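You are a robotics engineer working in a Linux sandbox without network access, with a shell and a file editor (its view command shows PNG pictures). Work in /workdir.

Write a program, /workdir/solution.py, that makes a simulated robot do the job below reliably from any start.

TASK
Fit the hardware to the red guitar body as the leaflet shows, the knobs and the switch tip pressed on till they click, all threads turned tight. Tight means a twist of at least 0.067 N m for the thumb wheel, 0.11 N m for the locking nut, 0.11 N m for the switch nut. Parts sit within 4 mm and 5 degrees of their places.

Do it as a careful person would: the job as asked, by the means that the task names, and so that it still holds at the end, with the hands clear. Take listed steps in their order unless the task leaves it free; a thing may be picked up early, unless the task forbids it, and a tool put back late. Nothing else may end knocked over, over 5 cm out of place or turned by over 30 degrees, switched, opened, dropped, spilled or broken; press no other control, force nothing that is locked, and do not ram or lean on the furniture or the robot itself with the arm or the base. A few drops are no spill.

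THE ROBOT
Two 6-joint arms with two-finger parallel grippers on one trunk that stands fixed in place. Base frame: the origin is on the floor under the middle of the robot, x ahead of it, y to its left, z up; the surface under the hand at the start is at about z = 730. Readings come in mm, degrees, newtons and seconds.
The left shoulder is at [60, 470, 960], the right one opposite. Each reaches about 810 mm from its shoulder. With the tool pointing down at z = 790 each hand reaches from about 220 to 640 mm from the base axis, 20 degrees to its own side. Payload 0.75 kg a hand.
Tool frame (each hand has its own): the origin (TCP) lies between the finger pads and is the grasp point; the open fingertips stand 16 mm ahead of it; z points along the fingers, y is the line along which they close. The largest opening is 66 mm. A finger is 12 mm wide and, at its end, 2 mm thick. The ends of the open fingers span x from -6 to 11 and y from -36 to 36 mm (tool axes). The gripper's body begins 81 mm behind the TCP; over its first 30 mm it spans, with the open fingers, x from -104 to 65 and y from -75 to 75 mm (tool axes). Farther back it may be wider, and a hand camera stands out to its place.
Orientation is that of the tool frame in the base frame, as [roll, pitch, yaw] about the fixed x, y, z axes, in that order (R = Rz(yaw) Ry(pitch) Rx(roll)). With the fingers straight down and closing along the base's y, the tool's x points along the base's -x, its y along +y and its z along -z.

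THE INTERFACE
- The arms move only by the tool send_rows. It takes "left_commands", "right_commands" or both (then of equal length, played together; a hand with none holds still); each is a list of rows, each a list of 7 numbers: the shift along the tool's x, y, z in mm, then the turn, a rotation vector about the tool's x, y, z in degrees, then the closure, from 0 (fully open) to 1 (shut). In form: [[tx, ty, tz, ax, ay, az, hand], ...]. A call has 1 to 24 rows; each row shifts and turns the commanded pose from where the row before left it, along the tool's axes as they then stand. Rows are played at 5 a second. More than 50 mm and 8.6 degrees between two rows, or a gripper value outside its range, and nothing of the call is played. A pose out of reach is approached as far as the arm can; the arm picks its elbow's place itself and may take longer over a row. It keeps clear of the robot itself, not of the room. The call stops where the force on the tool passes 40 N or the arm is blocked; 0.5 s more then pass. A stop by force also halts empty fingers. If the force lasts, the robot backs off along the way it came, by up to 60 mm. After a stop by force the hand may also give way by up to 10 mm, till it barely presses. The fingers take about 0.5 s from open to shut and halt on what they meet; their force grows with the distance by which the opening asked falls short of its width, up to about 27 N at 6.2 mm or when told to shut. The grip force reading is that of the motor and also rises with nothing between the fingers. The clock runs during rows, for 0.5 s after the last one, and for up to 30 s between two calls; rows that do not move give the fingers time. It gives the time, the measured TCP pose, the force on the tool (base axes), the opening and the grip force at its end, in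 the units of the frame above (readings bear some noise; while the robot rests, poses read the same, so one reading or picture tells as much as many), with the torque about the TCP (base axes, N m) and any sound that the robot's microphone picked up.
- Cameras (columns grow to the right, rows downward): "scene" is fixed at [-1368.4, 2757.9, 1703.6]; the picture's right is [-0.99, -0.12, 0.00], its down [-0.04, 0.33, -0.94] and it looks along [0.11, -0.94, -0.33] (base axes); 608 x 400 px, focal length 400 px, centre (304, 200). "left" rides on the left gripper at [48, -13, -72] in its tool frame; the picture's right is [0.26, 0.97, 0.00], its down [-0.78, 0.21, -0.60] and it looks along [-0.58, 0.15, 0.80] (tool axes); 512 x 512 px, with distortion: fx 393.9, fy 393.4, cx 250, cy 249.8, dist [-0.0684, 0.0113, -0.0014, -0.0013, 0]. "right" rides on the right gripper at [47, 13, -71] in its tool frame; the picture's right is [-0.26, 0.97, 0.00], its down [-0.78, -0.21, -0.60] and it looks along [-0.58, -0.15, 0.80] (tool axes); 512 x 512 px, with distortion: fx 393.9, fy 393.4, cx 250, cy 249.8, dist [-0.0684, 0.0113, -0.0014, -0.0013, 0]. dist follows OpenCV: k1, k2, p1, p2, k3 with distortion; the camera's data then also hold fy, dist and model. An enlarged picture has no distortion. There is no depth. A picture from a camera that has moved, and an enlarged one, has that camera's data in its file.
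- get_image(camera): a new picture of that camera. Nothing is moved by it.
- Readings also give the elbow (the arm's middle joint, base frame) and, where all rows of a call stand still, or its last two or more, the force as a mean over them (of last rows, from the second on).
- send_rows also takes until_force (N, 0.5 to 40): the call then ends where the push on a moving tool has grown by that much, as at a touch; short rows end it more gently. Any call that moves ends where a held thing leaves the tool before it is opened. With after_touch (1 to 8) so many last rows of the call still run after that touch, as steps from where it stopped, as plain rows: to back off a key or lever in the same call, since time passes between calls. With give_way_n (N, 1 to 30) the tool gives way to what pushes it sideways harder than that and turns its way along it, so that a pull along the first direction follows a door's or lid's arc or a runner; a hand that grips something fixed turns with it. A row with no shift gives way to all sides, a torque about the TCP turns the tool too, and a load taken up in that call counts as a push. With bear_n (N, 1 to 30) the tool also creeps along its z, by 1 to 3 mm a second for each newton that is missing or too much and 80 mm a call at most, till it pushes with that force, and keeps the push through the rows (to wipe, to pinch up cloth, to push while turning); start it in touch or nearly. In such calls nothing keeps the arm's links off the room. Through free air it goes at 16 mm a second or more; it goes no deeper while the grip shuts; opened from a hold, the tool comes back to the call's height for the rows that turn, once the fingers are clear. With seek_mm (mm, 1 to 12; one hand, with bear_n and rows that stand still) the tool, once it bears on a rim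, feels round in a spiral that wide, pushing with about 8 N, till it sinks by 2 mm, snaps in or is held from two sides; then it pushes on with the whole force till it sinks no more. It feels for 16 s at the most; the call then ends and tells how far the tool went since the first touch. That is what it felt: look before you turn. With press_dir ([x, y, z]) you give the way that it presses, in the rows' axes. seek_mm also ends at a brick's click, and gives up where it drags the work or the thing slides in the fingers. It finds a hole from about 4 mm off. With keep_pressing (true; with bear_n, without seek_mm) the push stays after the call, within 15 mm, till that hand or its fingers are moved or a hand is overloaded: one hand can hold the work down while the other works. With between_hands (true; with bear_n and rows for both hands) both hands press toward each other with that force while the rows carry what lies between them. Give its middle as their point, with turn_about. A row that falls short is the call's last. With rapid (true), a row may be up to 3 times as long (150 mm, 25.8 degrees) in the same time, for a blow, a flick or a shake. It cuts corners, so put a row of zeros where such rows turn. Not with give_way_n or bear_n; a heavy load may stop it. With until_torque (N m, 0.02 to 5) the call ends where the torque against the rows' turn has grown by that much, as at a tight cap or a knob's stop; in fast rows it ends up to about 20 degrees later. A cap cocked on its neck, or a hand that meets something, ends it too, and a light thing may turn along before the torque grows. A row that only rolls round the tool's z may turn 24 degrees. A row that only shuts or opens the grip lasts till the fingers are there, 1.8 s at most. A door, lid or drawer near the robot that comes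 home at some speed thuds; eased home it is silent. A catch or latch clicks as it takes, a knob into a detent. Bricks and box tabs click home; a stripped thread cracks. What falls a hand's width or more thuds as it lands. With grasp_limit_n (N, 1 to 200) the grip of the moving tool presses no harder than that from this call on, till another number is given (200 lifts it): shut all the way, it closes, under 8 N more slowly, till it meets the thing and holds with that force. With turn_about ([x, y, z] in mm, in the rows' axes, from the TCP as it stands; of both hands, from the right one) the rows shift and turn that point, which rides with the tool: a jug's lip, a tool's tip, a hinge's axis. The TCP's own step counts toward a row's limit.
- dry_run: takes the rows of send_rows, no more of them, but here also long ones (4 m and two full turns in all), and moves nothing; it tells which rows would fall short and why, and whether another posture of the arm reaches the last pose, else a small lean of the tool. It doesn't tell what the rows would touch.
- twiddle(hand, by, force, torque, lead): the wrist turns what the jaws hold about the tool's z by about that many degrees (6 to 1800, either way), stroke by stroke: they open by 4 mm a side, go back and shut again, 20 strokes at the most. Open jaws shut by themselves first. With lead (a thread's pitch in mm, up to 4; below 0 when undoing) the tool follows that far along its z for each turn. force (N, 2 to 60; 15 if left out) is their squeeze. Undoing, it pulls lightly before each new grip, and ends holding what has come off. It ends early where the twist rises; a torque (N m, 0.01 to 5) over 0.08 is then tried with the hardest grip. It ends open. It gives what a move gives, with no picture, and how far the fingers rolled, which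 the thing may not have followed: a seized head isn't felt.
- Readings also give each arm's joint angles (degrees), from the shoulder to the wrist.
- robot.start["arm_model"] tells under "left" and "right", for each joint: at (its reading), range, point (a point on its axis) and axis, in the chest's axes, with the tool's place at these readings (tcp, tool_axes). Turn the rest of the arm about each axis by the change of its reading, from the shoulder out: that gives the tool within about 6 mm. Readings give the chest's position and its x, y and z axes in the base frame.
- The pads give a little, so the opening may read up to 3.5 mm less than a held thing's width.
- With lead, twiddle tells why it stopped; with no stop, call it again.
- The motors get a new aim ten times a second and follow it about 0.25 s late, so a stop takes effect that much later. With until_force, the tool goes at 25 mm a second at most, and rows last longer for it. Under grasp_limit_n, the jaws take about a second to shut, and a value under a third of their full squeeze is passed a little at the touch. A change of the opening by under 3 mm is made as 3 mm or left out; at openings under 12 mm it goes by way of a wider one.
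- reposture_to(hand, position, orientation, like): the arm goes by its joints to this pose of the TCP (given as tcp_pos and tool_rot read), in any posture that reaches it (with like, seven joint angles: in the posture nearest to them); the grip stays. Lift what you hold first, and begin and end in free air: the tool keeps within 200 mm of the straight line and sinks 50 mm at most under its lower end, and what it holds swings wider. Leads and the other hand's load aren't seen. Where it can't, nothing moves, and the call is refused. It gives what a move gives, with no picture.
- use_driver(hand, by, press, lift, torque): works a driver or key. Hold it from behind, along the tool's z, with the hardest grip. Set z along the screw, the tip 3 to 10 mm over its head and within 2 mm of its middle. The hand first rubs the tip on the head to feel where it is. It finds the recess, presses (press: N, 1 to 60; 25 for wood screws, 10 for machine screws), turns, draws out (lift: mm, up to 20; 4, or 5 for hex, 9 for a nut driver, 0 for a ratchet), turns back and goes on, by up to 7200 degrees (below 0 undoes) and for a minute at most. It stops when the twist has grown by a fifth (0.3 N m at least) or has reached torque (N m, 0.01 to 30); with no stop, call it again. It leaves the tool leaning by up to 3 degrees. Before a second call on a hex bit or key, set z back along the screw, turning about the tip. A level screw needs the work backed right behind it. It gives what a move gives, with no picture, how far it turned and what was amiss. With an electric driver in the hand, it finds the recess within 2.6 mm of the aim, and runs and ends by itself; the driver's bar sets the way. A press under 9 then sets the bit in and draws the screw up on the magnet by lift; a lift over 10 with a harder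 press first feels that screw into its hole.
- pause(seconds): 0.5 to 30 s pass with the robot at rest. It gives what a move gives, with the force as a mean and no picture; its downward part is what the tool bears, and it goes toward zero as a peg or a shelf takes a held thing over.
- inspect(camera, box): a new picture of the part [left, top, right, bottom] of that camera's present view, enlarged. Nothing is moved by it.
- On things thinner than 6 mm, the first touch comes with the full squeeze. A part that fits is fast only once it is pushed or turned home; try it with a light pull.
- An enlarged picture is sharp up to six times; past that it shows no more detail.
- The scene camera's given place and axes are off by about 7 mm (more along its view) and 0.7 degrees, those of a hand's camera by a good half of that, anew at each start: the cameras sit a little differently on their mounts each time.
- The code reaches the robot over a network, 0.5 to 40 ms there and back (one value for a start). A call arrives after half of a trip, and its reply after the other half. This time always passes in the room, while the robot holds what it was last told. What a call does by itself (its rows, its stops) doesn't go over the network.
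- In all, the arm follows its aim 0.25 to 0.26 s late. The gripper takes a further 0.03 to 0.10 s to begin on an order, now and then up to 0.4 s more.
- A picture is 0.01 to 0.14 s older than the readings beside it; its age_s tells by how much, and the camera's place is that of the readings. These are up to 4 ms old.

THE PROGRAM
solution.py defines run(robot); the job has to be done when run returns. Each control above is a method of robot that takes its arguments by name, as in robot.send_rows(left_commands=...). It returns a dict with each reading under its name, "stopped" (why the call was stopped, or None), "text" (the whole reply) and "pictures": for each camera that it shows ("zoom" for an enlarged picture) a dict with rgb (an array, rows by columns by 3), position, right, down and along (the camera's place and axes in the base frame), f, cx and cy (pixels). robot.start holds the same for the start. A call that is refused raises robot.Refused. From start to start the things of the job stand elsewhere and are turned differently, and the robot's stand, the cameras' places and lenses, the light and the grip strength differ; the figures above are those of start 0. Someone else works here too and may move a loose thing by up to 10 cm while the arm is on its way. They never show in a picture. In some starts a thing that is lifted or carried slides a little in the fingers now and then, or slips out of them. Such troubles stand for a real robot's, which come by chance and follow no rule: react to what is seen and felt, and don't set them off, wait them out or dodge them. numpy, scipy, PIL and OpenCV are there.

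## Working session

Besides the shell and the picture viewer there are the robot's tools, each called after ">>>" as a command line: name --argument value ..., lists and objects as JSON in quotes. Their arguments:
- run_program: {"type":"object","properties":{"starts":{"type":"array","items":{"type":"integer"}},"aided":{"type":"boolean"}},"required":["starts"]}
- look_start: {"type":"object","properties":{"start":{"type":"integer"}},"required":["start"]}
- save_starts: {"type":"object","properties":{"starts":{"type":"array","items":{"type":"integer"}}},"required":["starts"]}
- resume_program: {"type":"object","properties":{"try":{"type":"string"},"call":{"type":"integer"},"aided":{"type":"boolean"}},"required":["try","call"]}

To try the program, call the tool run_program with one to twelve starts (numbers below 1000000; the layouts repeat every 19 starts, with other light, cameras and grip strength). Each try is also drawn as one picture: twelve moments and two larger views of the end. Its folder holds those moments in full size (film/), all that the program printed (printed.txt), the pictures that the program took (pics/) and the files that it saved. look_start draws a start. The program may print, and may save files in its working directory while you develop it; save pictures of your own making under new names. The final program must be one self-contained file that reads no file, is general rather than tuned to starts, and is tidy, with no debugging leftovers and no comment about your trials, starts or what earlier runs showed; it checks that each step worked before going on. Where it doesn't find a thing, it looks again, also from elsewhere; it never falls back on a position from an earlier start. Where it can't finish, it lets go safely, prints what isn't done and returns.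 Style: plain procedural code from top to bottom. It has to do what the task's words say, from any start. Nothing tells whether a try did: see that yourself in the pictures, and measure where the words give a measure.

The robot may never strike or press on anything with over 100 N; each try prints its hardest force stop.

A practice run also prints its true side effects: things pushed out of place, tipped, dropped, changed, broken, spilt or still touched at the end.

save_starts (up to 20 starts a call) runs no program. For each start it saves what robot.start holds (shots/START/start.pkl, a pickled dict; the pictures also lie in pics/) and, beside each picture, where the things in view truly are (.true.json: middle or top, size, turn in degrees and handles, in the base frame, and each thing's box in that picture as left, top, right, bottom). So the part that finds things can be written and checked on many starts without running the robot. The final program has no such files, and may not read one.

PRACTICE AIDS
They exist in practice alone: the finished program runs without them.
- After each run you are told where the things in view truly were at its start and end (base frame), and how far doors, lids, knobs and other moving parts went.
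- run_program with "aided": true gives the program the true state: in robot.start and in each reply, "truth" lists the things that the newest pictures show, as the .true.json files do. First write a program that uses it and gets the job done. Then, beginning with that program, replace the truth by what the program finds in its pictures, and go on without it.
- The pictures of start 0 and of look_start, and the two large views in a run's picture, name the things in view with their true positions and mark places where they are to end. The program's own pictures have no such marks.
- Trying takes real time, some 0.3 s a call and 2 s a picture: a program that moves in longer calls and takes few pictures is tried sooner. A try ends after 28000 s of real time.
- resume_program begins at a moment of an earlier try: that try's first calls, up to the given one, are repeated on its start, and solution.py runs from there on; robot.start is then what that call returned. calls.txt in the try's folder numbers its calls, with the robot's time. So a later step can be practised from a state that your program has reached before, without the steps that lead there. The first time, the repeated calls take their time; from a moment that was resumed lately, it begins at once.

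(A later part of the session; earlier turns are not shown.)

View /workdir/pics/m1.png

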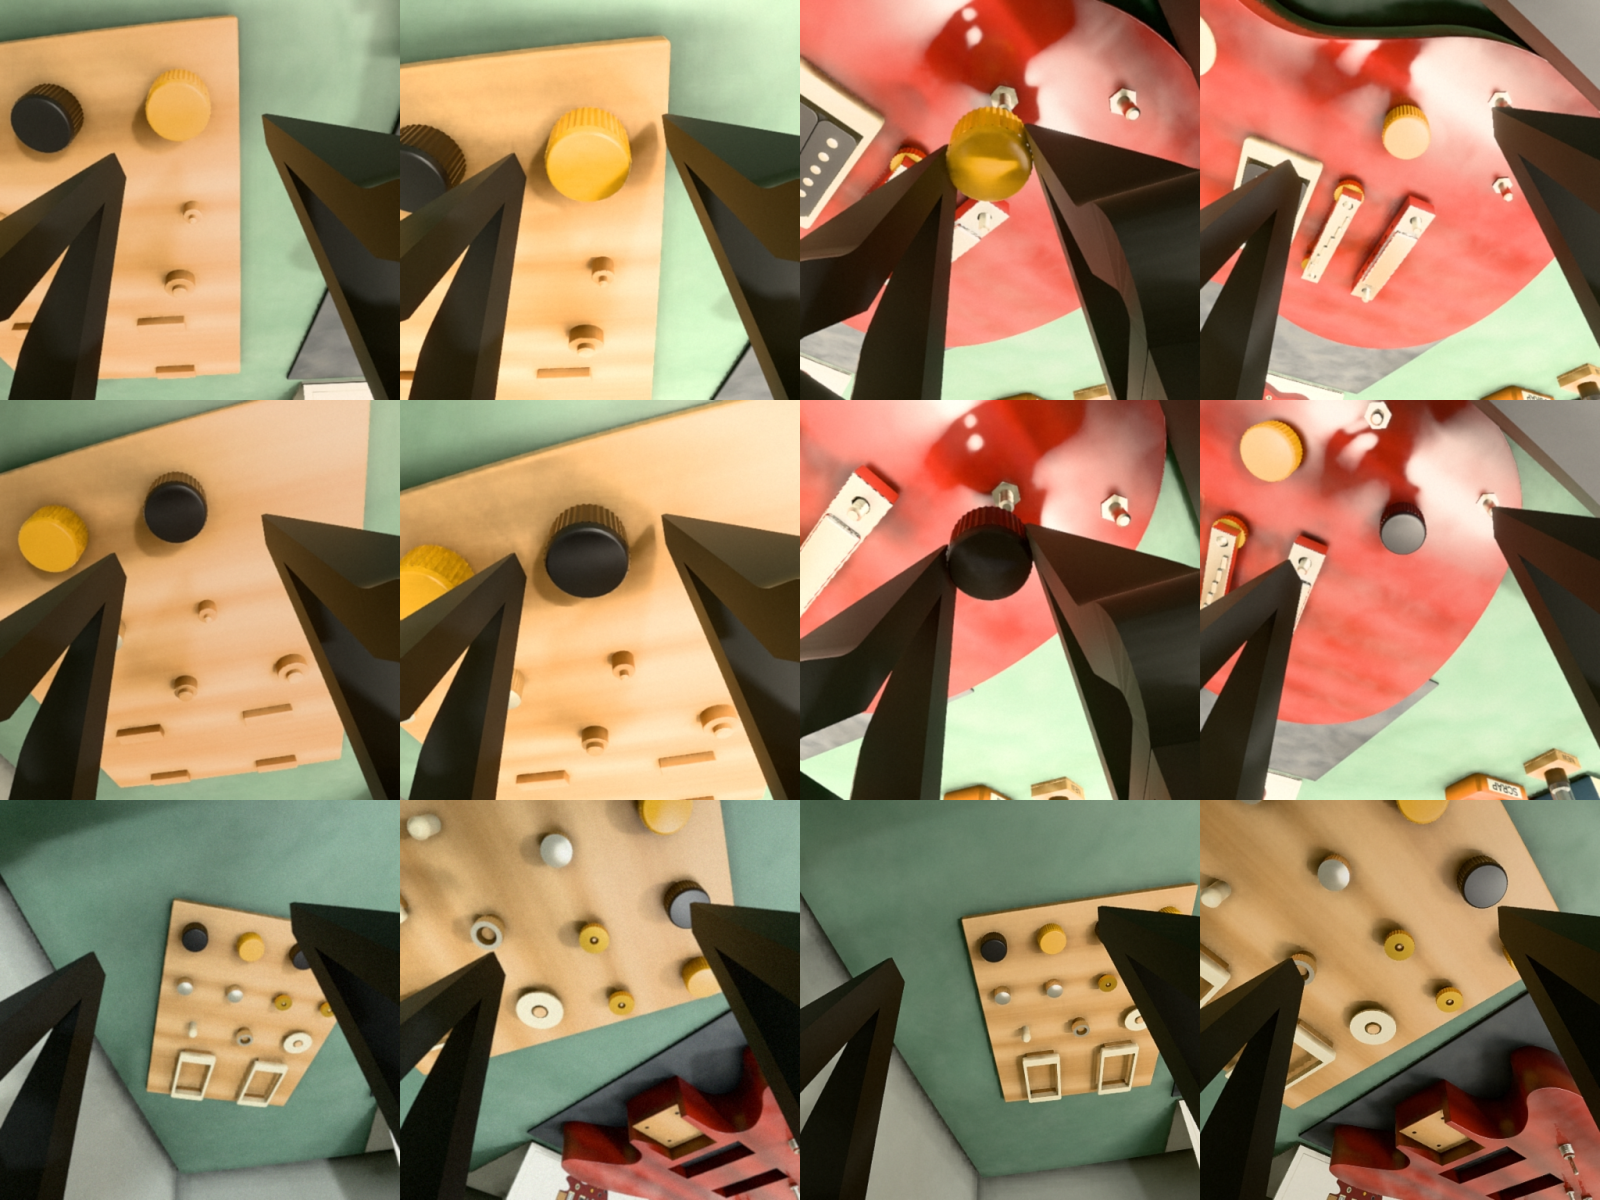

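```bash
cd /workdir/dev; ls; ls src; wc -l src/*; cat build.sh
```

```text
ba.py
base0.py
build.sh
dist.npy
fba.py
gba.pkl
gba.py
gba2.pkl
gtop.png
kin.py
layouts.pkl
mont.py
nba.py
o1.py
o10.py
o11.py
o12.py
o2.py
o3.py
o4.py
o5.py
o6.py
o7.py
o8.py
o9.py
off.py
outline0.npy
outline1.npy
src
t1.py
t2.py
t3.py
t4.py
t5.py
t6.py
t7.py
t8.py
t9.py
vis0.py
x1.py
x10.py
x11.py
x12.py
x13.py
x13b.py
x14.py
x15.py
x16.py
x16b.py
x17.py
x17b.py
x2.py
x3.py
x4.py
x5.py
x6.py
x7.py
x8.py
x9.py
xc.py
a_core.py
b_models.py
c_arm.py
d_find.py
e_body.py
f_pick.py
g_fit.py
z_dev.py
  296 src/a_core.py
  187 src/b_models.py
  329 src/c_arm.py
   15 src/d_find.py
   67 src/e_body.py
  136 src/f_pick.py
  143 src/g_fit.py
   61 src/z_dev.py
 1234 total
#!/bin/bash
# build.sh [experiment.py [checkpoint.pkl]] ; with "final" the plain program
cd /workdir/dev
if [ "$1" = final ]; then cat src/[a-y]_*.py > ../solution.py; exit; fi
cat src/[a-z]_*.py > ../solution.py
if [ -n "$2" ]; then python3 -c "
import base64,sys,pickle,zlib;b=open('$2','rb').read();print('BLOB=__import__(\"zlib\").decompress(__import__(\"base64\").b64decode(\"'+base64.b64encode(zlib.compress(b)).decode()+'\"))');print('call',pickle.loads(b)[3],file=sys.stderr)" >> ../solution.py; fi
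cat $1 >> ../solution.py
python3 -m pyflakes ../solution.py 2>/dev/null | grep -v "redefin\|imported but"; python3 -m py_compile ../solution.py
```

```bash
cd /workdir/dev; cat src/a_core.py src/b_models.py
```

```text
"""Fits the hardware to the red guitar body in the order of the leaflet.

Poses are 4 x 4 matrices in mm.  A thing's frame has its origin under its middle and x along
its length; the body's frame lies on its top, between the bridge posts, with y toward the tail.
"""
import cv2
import numpy as np
from scipy.optimize import least_squares
from scipy.spatial.transform import Rotation

inv = np.linalg.inv
norm = np.linalg.norm

HANDS = ("left", "right")
SHOULDER = {"left": np.array([60.0, 470.0]), "right": np.array([60.0, -470.0])}
FULL_OPENING = 66.0
FINGER_END = 15.6
BENCH_Z, BOARD_Z, BODY_Z = 730.0, 739.0, 778.0


# ------------------------------------------------------------------ poses

def spin(vector):
    return Rotation.from_rotvec(vector, degrees=True).as_matrix()


def frame(rotation, place):
    pose = np.eye(4)
    pose[:3, :3], pose[:3, 3] = rotation, place
    return pose


def level(x, y, z, yaw=0.0):
    return frame(spin([0, 0, yaw]), [x, y, z])


def nudge(pose, step):
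    """The pose after a turn (degrees) and a shift (mm) in its own axes."""
    return pose @ frame(spin(step[:3]), step[3:])


def difference(a, b):
    """The step that nudges a onto b."""
    d = inv(a) @ b
    return np.r_[Rotation.from_matrix(d[:3, :3]).as_rotvec(degrees=True), d[:3, 3]]


def shifted(pose, offset):
    return frame(pose[:3, :3], pose[:3, 3] + offset)


def raised(pose, height):
    return shifted(pose, [0, 0, height])


def apply(pose, points):
    return np.asarray(points, float) @ pose[:3, :3].T + pose[:3, 3]


def heading(pose):
    return np.degrees(np.arctan2(pose[1, 0], pose[0, 0]))


def wrap(angle, period=360.0):
    return (angle + period / 2) % period - period / 2


def pointing(point, yaw, lean=0.0, depth=0.0):
    """Tool pose with the spot `depth` ahead of the TCP at `point`.

    The fingers point down and lean toward `yaw`; the camera is on the other side.
    """
    rotation = spin([0, 0, yaw]) @ spin([0, -lean, 0]) @ np.diag([-1.0, 1.0, -1.0])
    return frame(rotation, np.asarray(point, float) - depth * rotation[:, 2])


# ------------------------------------------------------------------ edge models
# A model is a table with one row for each edge point: place, tangent, outward direction and the
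# colour by which the inside exceeds the outside (zero where any contrast will do).

ANY = np.zeros(3)
BRIGHT = np.array([1.0, 1.0, 1.0]) / 3
PALE = np.array([0.0, 0.5, 0.5])
RED = np.array([1.0, 0.0, 0.0])
BLUE = np.array([0.0, 0.0, 1.0])


def edge_rows(points, tangent, outward, colour):
    return np.hstack([np.broadcast_to(v, points.shape) for v in (points, tangent, outward, colour)])


def circle(x, y, z, radius, colour, count=24):
    a = (np.arange(count) + 0.5) * 2 * np.pi / count
    out = np.c_[np.cos(a), np.sin(a), 0 * a]
    return edge_rows([x, y, z] + radius * out, np.cross([0, 0, 1], out), out, colour)


def segment(a, b, outward, colour, count):
    a, b = np.asarray(a, float), np.asarray(b, float)
    t = (np.arange(count)[:, None] + 0.5) / count
    return edge_rows(a + t * (b - a), (b - a) / norm(b - a), np.asarray(outward, float), colour)


def polygon(corners, z, colour, pitch):
    """Edges of a level polygon whose corners run anticlockwise."""
    corners = np.c_[corners, np.full(len(corners), z)]
    sides = np.roll(corners, -1, 0) - corners
    return np.vstack([segment(a, a + d, np.array([d[1], -d[0], 0]) / norm(d), colour,
                              max(2, int(norm(d) / pitch))) for a, d in zip(corners, sides)])


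def rectangle(half_x, half_y, z, colour, pitch=3.0, y=0.0, corner=0.0):
    rows = polygon([[-half_x, y - half_y], [half_x, y - half_y], [half_x, y + half_y],
                    [-half_x, y + half_y]], z, colour, pitch)
    return rows[(np.abs(rows[:, 0]) < half_x - corner) | (np.abs(rows[:, 1] - y) < half_y - corner)
                | (corner == 0)]


def flanks(eye, x, y, radius, low, high, colour, count):
    """The two sides of an upright cylinder as the eye sees them."""
    toward = eye[:2] - [x, y]
    swing = np.arccos(min(radius / norm(toward), 1.0))
    rows = []
    for a in np.arctan2(toward[1], toward[0]) + np.array([-swing, swing]):
        out = np.array([np.cos(a), np.sin(a), 0])
        foot = [x, y, 0] + radius * out
        rows.append(segment(foot + [0, 0, low], foot + [0, 0, high], out, colour, count))
    return np.vstack(rows)


def clear_of(rows, eye, x, y, radius, low, high):
    """The rows that neither hide behind an upright cylinder nor stand in front of it."""
    ray = rows[:, :3] - eye
    fall = np.minimum(ray[:, 2], -1e-6)
    start = eye[:2] - [x, y]
    t = -(ray[:, :2] @ start) / np.maximum((ray[:, :2] ** 2).sum(1), 1e-9)
    t = np.clip(t, (high - eye[2]) / fall, (low - eye[2]) / fall)
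    return rows[norm(start + t[:, None] * ray[:, :2], axis=1) > radius]


def far_side(rows, eye, least=0.0):
    """The rows whose outside faces away from the eye."""
    away = rows[:, :2] - eye[:2]
    return rows[(rows[:, 6:8] * away).sum(1) > least * norm(away, axis=1)]


def moved(rows, pose):
    ways = (rows[:, 3:9].reshape(-1, 3) @ pose[:3, :3].T).reshape(-1, 6)
    return np.hstack([apply(pose, rows[:, :3]), ways, rows[:, 9:]])


def hollow(rows):
    """The same edges around a hole."""
    return rows * np.repeat([1, 1, -1, 1], 3)


def skyline(rows, eye, low):
    """The outline of an upright prism: its top edge behind, its lower edge in front."""
    rows = rows.copy()
    rows[(rows[:, 6:8] * (eye[:2] - rows[:, :2])).sum(1) > 0, 2] = low
    return rows


def turned_outline(eye, profile, colour):
    """The outline of a convex round thing, given as (radius, height) pairs."""
    points = np.vstack([circle(0, 0, z, radius, colour, 36)[:, :3] for radius, z in profile])
    cast = (points[:, :2] - eye[:2]) / (eye[2] - points[:, 2:])
    ring = points[cv2.convexHull(np.float32(cast), returnPoints=False)[:, 0]]
    middle = points.mean(0)
    return np.vstack([segment(a, b, (a + b) / 2 - middle, colour, int(norm(b - a) / 1.5) + 1)
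                      for a, b in zip(ring, np.roll(ring, -1, 0))])


# ------------------------------------------------------------------ finding models in pictures

def project(view, camera, points):
    """Pixels of the points for a camera pose given in the points' frame."""
    p = (points - camera[:3, 3]) @ camera[:3, :3]
    depth = np.maximum(p[..., 2], 1e-3)
    x, y = p[..., 0] / depth, p[..., 1] / depth
    k1, k2, p1, p2, k3 = view["dist"]
    r2 = np.minimum(x * x + y * y, 2.0)
    k = 1 + r2 * (k1 + r2 * (k2 + r2 * k3))
    u = x * k + 2 * p1 * x * y + p2 * (r2 + 2 * x * x)
    v = y * k + p1 * (r2 + 2 * y * y) + 2 * p2 * x * y
    return np.stack([view["cx"] + view["f"] * u, view["cy"] + view["fy"] * v], -1)


def in_sight(view, camera, points):
    p = (points - camera[:3, 3]) @ camera[:3, :3]
    pixels = project(view, camera, points)
    ok = (np.abs(p[..., :2]).max(-1) < p[..., 2]) & (pixels > 4).all(-1) & (pixels < 507).all(-1)
    at = np.clip(pixels, 0, 511).astype(int)
    return ok & (view["mask"][at[..., 1], at[..., 0]] == 0)


def sample(image, pixels):
    pixels = np.clip(pixels, -1e4, 1e4).astype(np.float32)
    return cv2.remap(image, pixels[..., 0], pixels[..., 1], cv2.INTER_LINEAR,
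                     borderMode=cv2.BORDER_REPLICATE)


def edge_normals(view, camera, rows):
    pixels = project(view, camera, rows[:, :3])
    along = project(view, camera, rows[:, :3] + 0.1 * rows[:, 3:6]) - pixels
    out = project(view, camera, rows[:, :3] + 0.1 * rows[:, 6:9]) - pixels
    normals = along[:, ::-1] * [1, -1] / (norm(along, axis=1)[:, None] + 1e-12)
    return pixels, normals * np.where((normals * out).sum(1) < 0, -1, 1)[:, None]


def nearest_edges(view, rows, pixels, normals, reach):
    """For each row the offset along its normal to the best edge, and whether there is one."""
    steps = np.arange(-reach - 1, reach + 1.01, 0.5)
    profile = sample(view["image"], pixels[:, None] + steps[None, :, None] * normals[:, None])
    fall = profile[:, :-2] - profile[:, 2:]
    colour = rows[:, None, 9:]
    fall = np.where(colour.any(-1), (fall * colour).sum(-1), np.sqrt((fall ** 2).mean(-1)))
    steps, middle = steps[2:-2], fall[:, 1:-1]
    peaks = (middle >= fall[:, :-2]) & (middle > fall[:, 2:]) & (middle > 3.0)
    merit = np.where(peaks, middle * np.exp(-0.5 * (steps / reach) ** 2), 0)
    i, j = np.arange(len(rows)), merit.argmax(1)
    a, b, c = fall[i, j], fall[i, j + 1], fall[i, j + 2]
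    offsets = steps[j] + 0.5 * np.clip(0.5 * (a - c) / np.minimum(a - 2 * b + c, -1e-6), -1, 1)
    return offsets, merit[i, j] > 0


def fit(view, model, guess, spread, reaches=(7, 5, 3, 2, 2)):
    """Moves a model onto the picture's edges; `spread` is how far off the guess may be.

    Gives the pose, its information matrix, the count of rows in sight and the share that match.
    """
    pose, prior = guess, np.diag(1 / np.asarray(spread, float) ** 2)
    for reach in reaches:
        camera = inv(pose) @ view["camera"]
        rows = model(camera[:3, 3])
        rows = rows[in_sight(view, camera, rows[:, :3])]
        if len(rows) < 6:
            return {"pose": guess, "information": np.zeros((6, 6)), "count": 0, "share": 0.0}
        pixels, normals = edge_normals(view, camera, rows)
        offsets, found = nearest_edges(view, rows, pixels, normals, reach)
        goals = pixels + offsets[:, None] * normals

        def misses(at):
            return ((project(view, inv(at) @ view["camera"], rows[:, :3]) - goals) * normals).sum(1)

        for _ in range(3):
            miss = misses(pose)
            slope = np.array([misses(nudge(pose, 0.01 * e)) - miss for e in np.eye(6)]).T / 0.01
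            weight = found / (1 + (miss / (0.3 * reach)) ** 2)
            information = (slope.T * weight) @ slope
            pull = slope.T @ (weight * miss) + prior @ difference(guess, pose)
            pose = nudge(pose, -np.linalg.solve(information + prior, pull))
    share = np.mean(found & (np.abs(misses(pose)) < 1.2))
    return {"pose": pose, "information": information, "count": len(rows), "share": share}


def scan(view, rows, around, reach, turns, cell, keep=1):
    """Slides and turns a flat model over the plane of `around`; gives the best (score, pose)s."""
    height = np.median(rows[:, 2])
    margin = int(norm(rows[:, :2], axis=1).max() / cell) + 2
    span = int(reach / cell)
    ticks = np.arange(-span - margin, span + margin + 0.6, 0.5) * cell - cell / 4
    grid = np.stack([*np.meshgrid(ticks, ticks, indexing="ij"), np.full([len(ticks)] * 2, height)], -1)
    camera = inv(around) @ view["camera"]
    blur = max(0.3, 0.3 * cell * view["f"] / norm(camera[:3, 3]))
    top = sample(cv2.GaussianBlur(view["image"], (0, 0), blur), project(view, camera, grid))
    size = (len(ticks) // 2,) * 2
    top = cv2.GaussianBlur(cv2.resize(top, size, interpolation=cv2.INTER_AREA), (0, 0), 0.6)
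    seen = cv2.resize(np.float32(in_sight(view, camera, grid)), size, interpolation=cv2.INTER_AREA)
    seen = cv2.erode(np.float32(seen > 0.99), np.ones((3, 3)))
    slope = [cv2.Sobel(top, -1, 0, 1) / 8, cv2.Sobel(top, -1, 1, 0) / 8]
    scale = seen / (np.sqrt((slope[0] ** 2 + slope[1] ** 2).mean(-1)) + 4)
    maps, best = {}, []
    for turn in turns:
        turned = spin([0, 0, turn])[:2, :2]
        cells = np.round(rows[:, :2] @ turned.T / cell).astype(int) + margin
        ways = np.round((np.degrees(np.arctan2(rows[:, 7], rows[:, 6])) + turn) / 15).astype(int) % 24
        score = np.zeros((2 * span + 1,) * 2, np.float32)
        for (i, j), way, colour in zip(cells, ways, rows[:, 9:]):
            key = (way, *colour)
            if key not in maps:
                a = np.radians(15 * way)
                fall = -(slope[0] * np.cos(a) + slope[1] * np.sin(a))
                across = np.sqrt(((slope[1] * np.cos(a) - slope[0] * np.sin(a)) ** 2).mean(-1))
                fall = fall @ colour if colour.any() else np.sqrt((fall ** 2).mean(-1))
                maps[key] = np.float32((fall - 0.7 * across) * scale)
            score += maps[key][i:i + 2 * span + 1, j:j + 2 * span + 1]
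        for _ in range(keep):
            i, j = np.unravel_index(score.argmax(), score.shape)
            best.append((score[i, j] / len(rows), (i - span) * cell, (j - span) * cell, turn))
            cv2.circle(score, (int(j), int(i)), int(8 / cell), -1e6, -1)
    chosen = []
    for found in sorted(best, reverse=True):
        if all(np.hypot(found[1] - c[1], found[2] - c[2]) > 8 for c in chosen):
            chosen.append(found)
    return [(score, around @ level(x, y, 0, turn)) for score, x, y, turn in chosen[:keep]]


# ------------------------------------------------------------------ the things of the job

POSTS = [(-37, 0), (37, 0)]
STUDS = [(-41, 46), (41, 46)]
POTS = [(-92, 12), (-128, 52), (-84, 88), (-116, 126)]
CAVITIES = [(0, -44), (0, -136)]
SWITCH = (-82, -111)
TAIL = (5, 118)
BODY_OUTLINE = np.array([
    (0, 176.7), (-24.9, 174.9), (-54.8, 171.6), (-79.6, 166.7), (-102, 159), (-124.8, 144.7),
    (-142.4, 124.6), (-153.6, 99.9), (-157.8, 75), (-156.6, 49.9), (-150.3, 24.5), (-137.6, -0.9),
    (-124.3, -25.9), (-114.2, -47.8), (-110.3, -67.5), (-114, -89.8), (-121.4, -114.6),
    (-127.5, -139.9), (-130.1, -165), (-126.7, -190.2), (-118.4, -208.8), (-106.1, -217.8),
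    (-95.8, -212.7), (-87.6, -195.2), (-76.3, -178.2), (-60, -166.9), (-45.5, -172.5),
    (-36.5, -189.8), (-35, -218), (34.1, -220.6), (40.7, -201.7), (55, -192.2), (69.4, -196.8),
    (83.4, -218.2), (95.3, -240.7), (108.5, -248.4), (120.3, -240.5), (128.9, -219.9),
    (132.7, -190), (129.8, -160), (122.6, -130.1), (113.2, -100.1), (108.9, -75), (113, -50.3),
    (123.4, -25.2), (136, 0.5), (147.6, 25.5), (154, 50.1), (155.9, 75), (150.7, 99.6),
    (138.8, 123.3), (121.1, 141.6), (98.7, 157.4), (76.9, 166.2), (52.4, 172.8), (25, 175.9)])


def finger_edges(eye, opening):
    rows = []
    for side in (-1, 1):
        y = side * opening / 2
        if side * (y - eye[1]) > 3:
            front, back = np.array([8.3, y, 15.5]), np.array([-1.6, y, 15.6])
            inner = np.array([-19.6, y + side * 4.96, -34.4])
            corner, outer = front + [0, side * 1.6, 0], np.array([18.4, y + side * 23.5, -34.5])
            rows += [segment(back + 0.08 * (inner - back), inner, [-1, -side, 0], -BRIGHT, 20),
                     segment(0.9 * front + 0.1 * back, 0.1 * front + 0.9 * back, [0, -side, 1], -BRIGHT, 12),
                     segment(corner + 0.05 * (outer - corner), corner + 0.7 * (outer - corner),
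                             [1, 0, 1], -BRIGHT, 20)]
    return np.vstack(rows)


def finger_corners(opening, side):
    y = opening / 2
    corners = [(x, y + dy, z) for xs, dys, z in (((-1.6, 8.3), (0, 2), 15.6), ((-19.6, 18.4), (4.8, 24), -34),
                                                 ((-26, 27), (6.5, 45), -52)) for x in xs for dy in dys]
    return np.array(corners) * [1, side, 1]


def screw_edges(eye, x, y, flange, flange_z, radius, top):
    shank = np.vstack([flanks(eye, x, y, radius, flange_z, top, PALE, 10),
                       far_side(circle(x, y, top, radius, PALE, 16), eye, 0.2)])
    return np.vstack([clear_of(circle(x, y, flange_z, flange, PALE), eye, x, y, radius + 0.6, flange_z, top + 1),
                      clear_of(shank, eye, x, y, flange + 0.8, flange_z, flange_z)])


def pot_edges(eye, x, y):
    a = np.radians(60 * np.arange(6))
    nut = polygon(np.c_[x + 6.6 * np.cos(a), y + 6.6 * np.sin(a)], 2, PALE, 1.6)
    return np.vstack([clear_of(nut, eye, x, y, 3.6, 2, 16),
                      clear_of(circle(x, y, 14.9, 2.95, PALE, 16), eye, x, y, 6.9, 2, 2)])


def switch_edges(eye, bare):
    x, y = SWITCH
    rows = [clear_of(circle(x, y, 26.1, 1.7, PALE, 12), eye, x, y, 6.3 if bare else 10.5, 0, 10)]
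    if bare:
        rows += [flanks(eye, x, y, 6, 1, 7, PALE, 5),
                 clear_of(far_side(circle(x, y, 10.7, 5.15, PALE), eye), eye, x, y, 2.6, 10, 28)]
    return np.vstack(rows)


def body_outline():
    along = np.roll(BODY_OUTLINE, -1, 0) - np.roll(BODY_OUTLINE, 1, 0)
    along = np.c_[along, np.zeros(len(along))] / norm(along, axis=1)[:, None]
    rows = edge_rows(np.c_[BODY_OUTLINE, np.zeros(len(along))], along, np.cross(along, [0, 0, 1]), ANY)
    return rows[(np.abs(rows[:, 0]) > 40) | (rows[:, 1] > 0)]


def body_edges(eye):
    """The edges of the body as it now is, with the parts that have been fitted."""
    taken = [part["spot"] for part in PARTS if part["fitted"]]
    rows = [body_outline()]
    rows += [rectangle(43, 20, 0, -RED, 4, y) for x, y in CAVITIES if (x, y) not in taken]
    rows += [screw_edges(eye, x, y, 5, 4.4, 2.5, 20) for x, y in POSTS if (x, y) not in taken]
    rows += [screw_edges(eye, x, y, 6.5, 3.4, 3, 23) for x, y in STUDS if (0, 46) not in taken]
    rows += [pot_edges(eye, x, y) for x, y in POTS if (x, y) not in taken]
    rows += [switch_edges(eye, SWITCH not in taken)]
    return np.vstack(rows)


def wheel_edges(eye):
    rim = circle(0, 0, 5, 9.3, ANY, 36)
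    return np.vstack([skyline(rim, eye, 0), far_side(hollow(rim), eye, 0.3), circle(0, 0, 5, 2.75, ANY, 12)])


def locking_nut_edges(eye):
    return circle(0, 0, 12, 8.55, ANY, 36)


def washer_edges(eye):
    return np.vstack([skyline(circle(0, 0, 2.3, 17.5, BLUE, 40), eye, 0.4), circle(0, 0, 2.3, 6.4, -BLUE, 16)])


def switch_nut_edges(eye):
    return np.vstack([circle(0, 0, 8.1, 9.65, ANY, 30), circle(0, 0, 8.1, 6.1, -BLUE, 20)])


def knob_edges(eye):
    return np.vstack([turned_outline(eye, [(12.8, 0), (12.9, 12.5), (12, 15.6)], ANY),
                      circle(0, 0, 15.6, 12, ANY, 30)])


def tip_edges(eye):
    return turned_outline(eye, [(4.7, 0), (5.4, 14), (4.6, 17.5), (1.8, 20.3)], BLUE)


def ring_edges(eye):
    return np.vstack([skyline(rectangle(47, 23.4, 7.2, BLUE, 3, corner=3), eye, 0.2),
                      skyline(hollow(rectangle(35.5, 19.6, 7.2, BLUE, 3, corner=2)), eye, 0.2)])


def pole_edges(colour):
    return np.vstack([circle(10.2 * (i - 2.5), y, 25, 2.45, colour, 8) for i in range(6) for y in (-9.6, 9.6)])


def open_pickup_edges(eye):
    return np.vstack([pole_edges(BRIGHT), far_side(rectangle(34.6, 19, 24.6, ANY, 3, corner=7), eye, -0.1)])


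def covered_pickup_edges(eye):
    return np.vstack([pole_edges(-BRIGHT), rectangle(34.4, 18.7, 24.4, ANY, 3, corner=3)])


def bridge_edges(eye):
    return np.vstack([circle(x, 0, 9, 3.1, ANY, 18) for x in (-37, 37)] + [rectangle(43.3, 6.5, 9, ANY)])


def tailpiece_edges(eye):
    return np.vstack([circle(x, 0, 11, 3.6, ANY, 18) for x in (-41, 41)] + [rectangle(51, 9.5, 11, ANY)])


def board_edges(eye):
    rows = [rectangle(150, 110, 0, ANY, 6)]
    for part in PARTS:
        if part["slot"] is not None and part["kind"] != "switch tip" and not part["taken"]:
            rows.append(KINDS[part["kind"]]["edges"](eye - part["slot"]))
            rows[-1][:, :3] += part["slot"]
    return np.vstack(rows)


# size: length, width and height; grip: how far the fingertips stay over the part's underside.
# Heights of the underside over the body: entry, where it may first touch; rest, where a light push
# takes it; home, where it ends.  twist: what makes its thread tight.
KINDS = {
    "thumb wheel": {"edges": wheel_edges, "size": (19, 19, 5), "grip": -2.0,
                    "entry": 21, "rest": 8, "home": 5.4, "twist": 0.067, "run": 1080, "squeeze": 22, "strokes": 1},
    "bridge": {"edges": bridge_edges, "size": (87, 13, 12), "grip": 2.5, "entry": 21, "rest": 10, "home": 10},
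    "tailpiece": {"edges": tailpiece_edges, "size": (102, 19, 15), "grip": 3.0, "entry": 24, "rest": 3.5, "home": 3.5},
    "locking nut": {"edges": locking_nut_edges, "size": (17, 17, 13.5), "grip": 6.0,
                    "entry": 24, "rest": 20.5, "home": 15, "twist": 0.11, "run": 2160, "squeeze": 200, "strokes": 4},
    "open-coil pickup": {"edges": open_pickup_edges, "size": (84, 38, 25), "grip": 16.5,
                         "entry": 0, "rest": -14, "home": -14},
    "covered pickup": {"edges": covered_pickup_edges, "size": (84, 38, 25), "grip": 16.5,
                       "entry": 0, "rest": -14, "home": -14},
    "switch washer": {"edges": washer_edges, "size": (35, 35, 2.3), "grip": -2.0, "entry": 11, "rest": 3, "home": 0, "beyond": 0},
    "pickup ring": {"edges": ring_edges, "size": (94, 47, 7), "grip": 1.5, "entry": 11, "rest": 0, "home": 0, "room": 4, "beyond": 0.5},
    "switch nut": {"edges": switch_nut_edges, "size": (20, 20, 8), "grip": 1.5,
                   "entry": 11.5, "rest": 8.5, "home": 2, "twist": 0.11, "run": 0, "squeeze": 26, "strokes": 2},
    "volume knob": {"edges": knob_edges, "size": (26, 26, 16), "grip": 4.0, "entry": 16, "rest": 7, "home": 3},
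    "tone knob": {"edges": knob_edges, "size": (26, 26, 16), "grip": 4.0, "entry": 16, "rest": 7, "home": 3},
    "switch tip": {"edges": tip_edges, "size": (11, 11, 20), "grip": 7.0, "entry": 27, "rest": 19, "home": 15},
}

# In the leaflet's order: kind, its spot on the body, its slot on the parts board (None: on the bench).
STEPS = [
    ("thumb wheel", POSTS[1], (-60, 84, 8)), ("thumb wheel", POSTS[0], (-60, 28, 8)),
    ("bridge", (0, 0), None), ("tailpiece", (0, 46), None),
    ("locking nut", STUDS[1], (-60, -28, 0)), ("locking nut", STUDS[0], (-60, -84, 0)),
    ("open-coil pickup", CAVITIES[0], None), ("covered pickup", CAVITIES[1], None),
    ("switch washer", SWITCH, (0, 70, 8)),
    ("pickup ring", CAVITIES[0], (90, 50, 7)), ("pickup ring", CAVITIES[1], (90, -50, 7)),
    ("switch nut", SWITCH, (0, 0, 8)),
    ("volume knob", POTS[0], (-120, 84, 0)), ("volume knob", POTS[1], (-120, -28, 0)),
    ("tone knob", POTS[2], (-120, 28, 0)), ("tone knob", POTS[3], (-120, -84, 0)),
    ("switch tip", SWITCH, (0, -65, 0)),
]

PARTS = []
ARMS = {}
WORLD = {}
```

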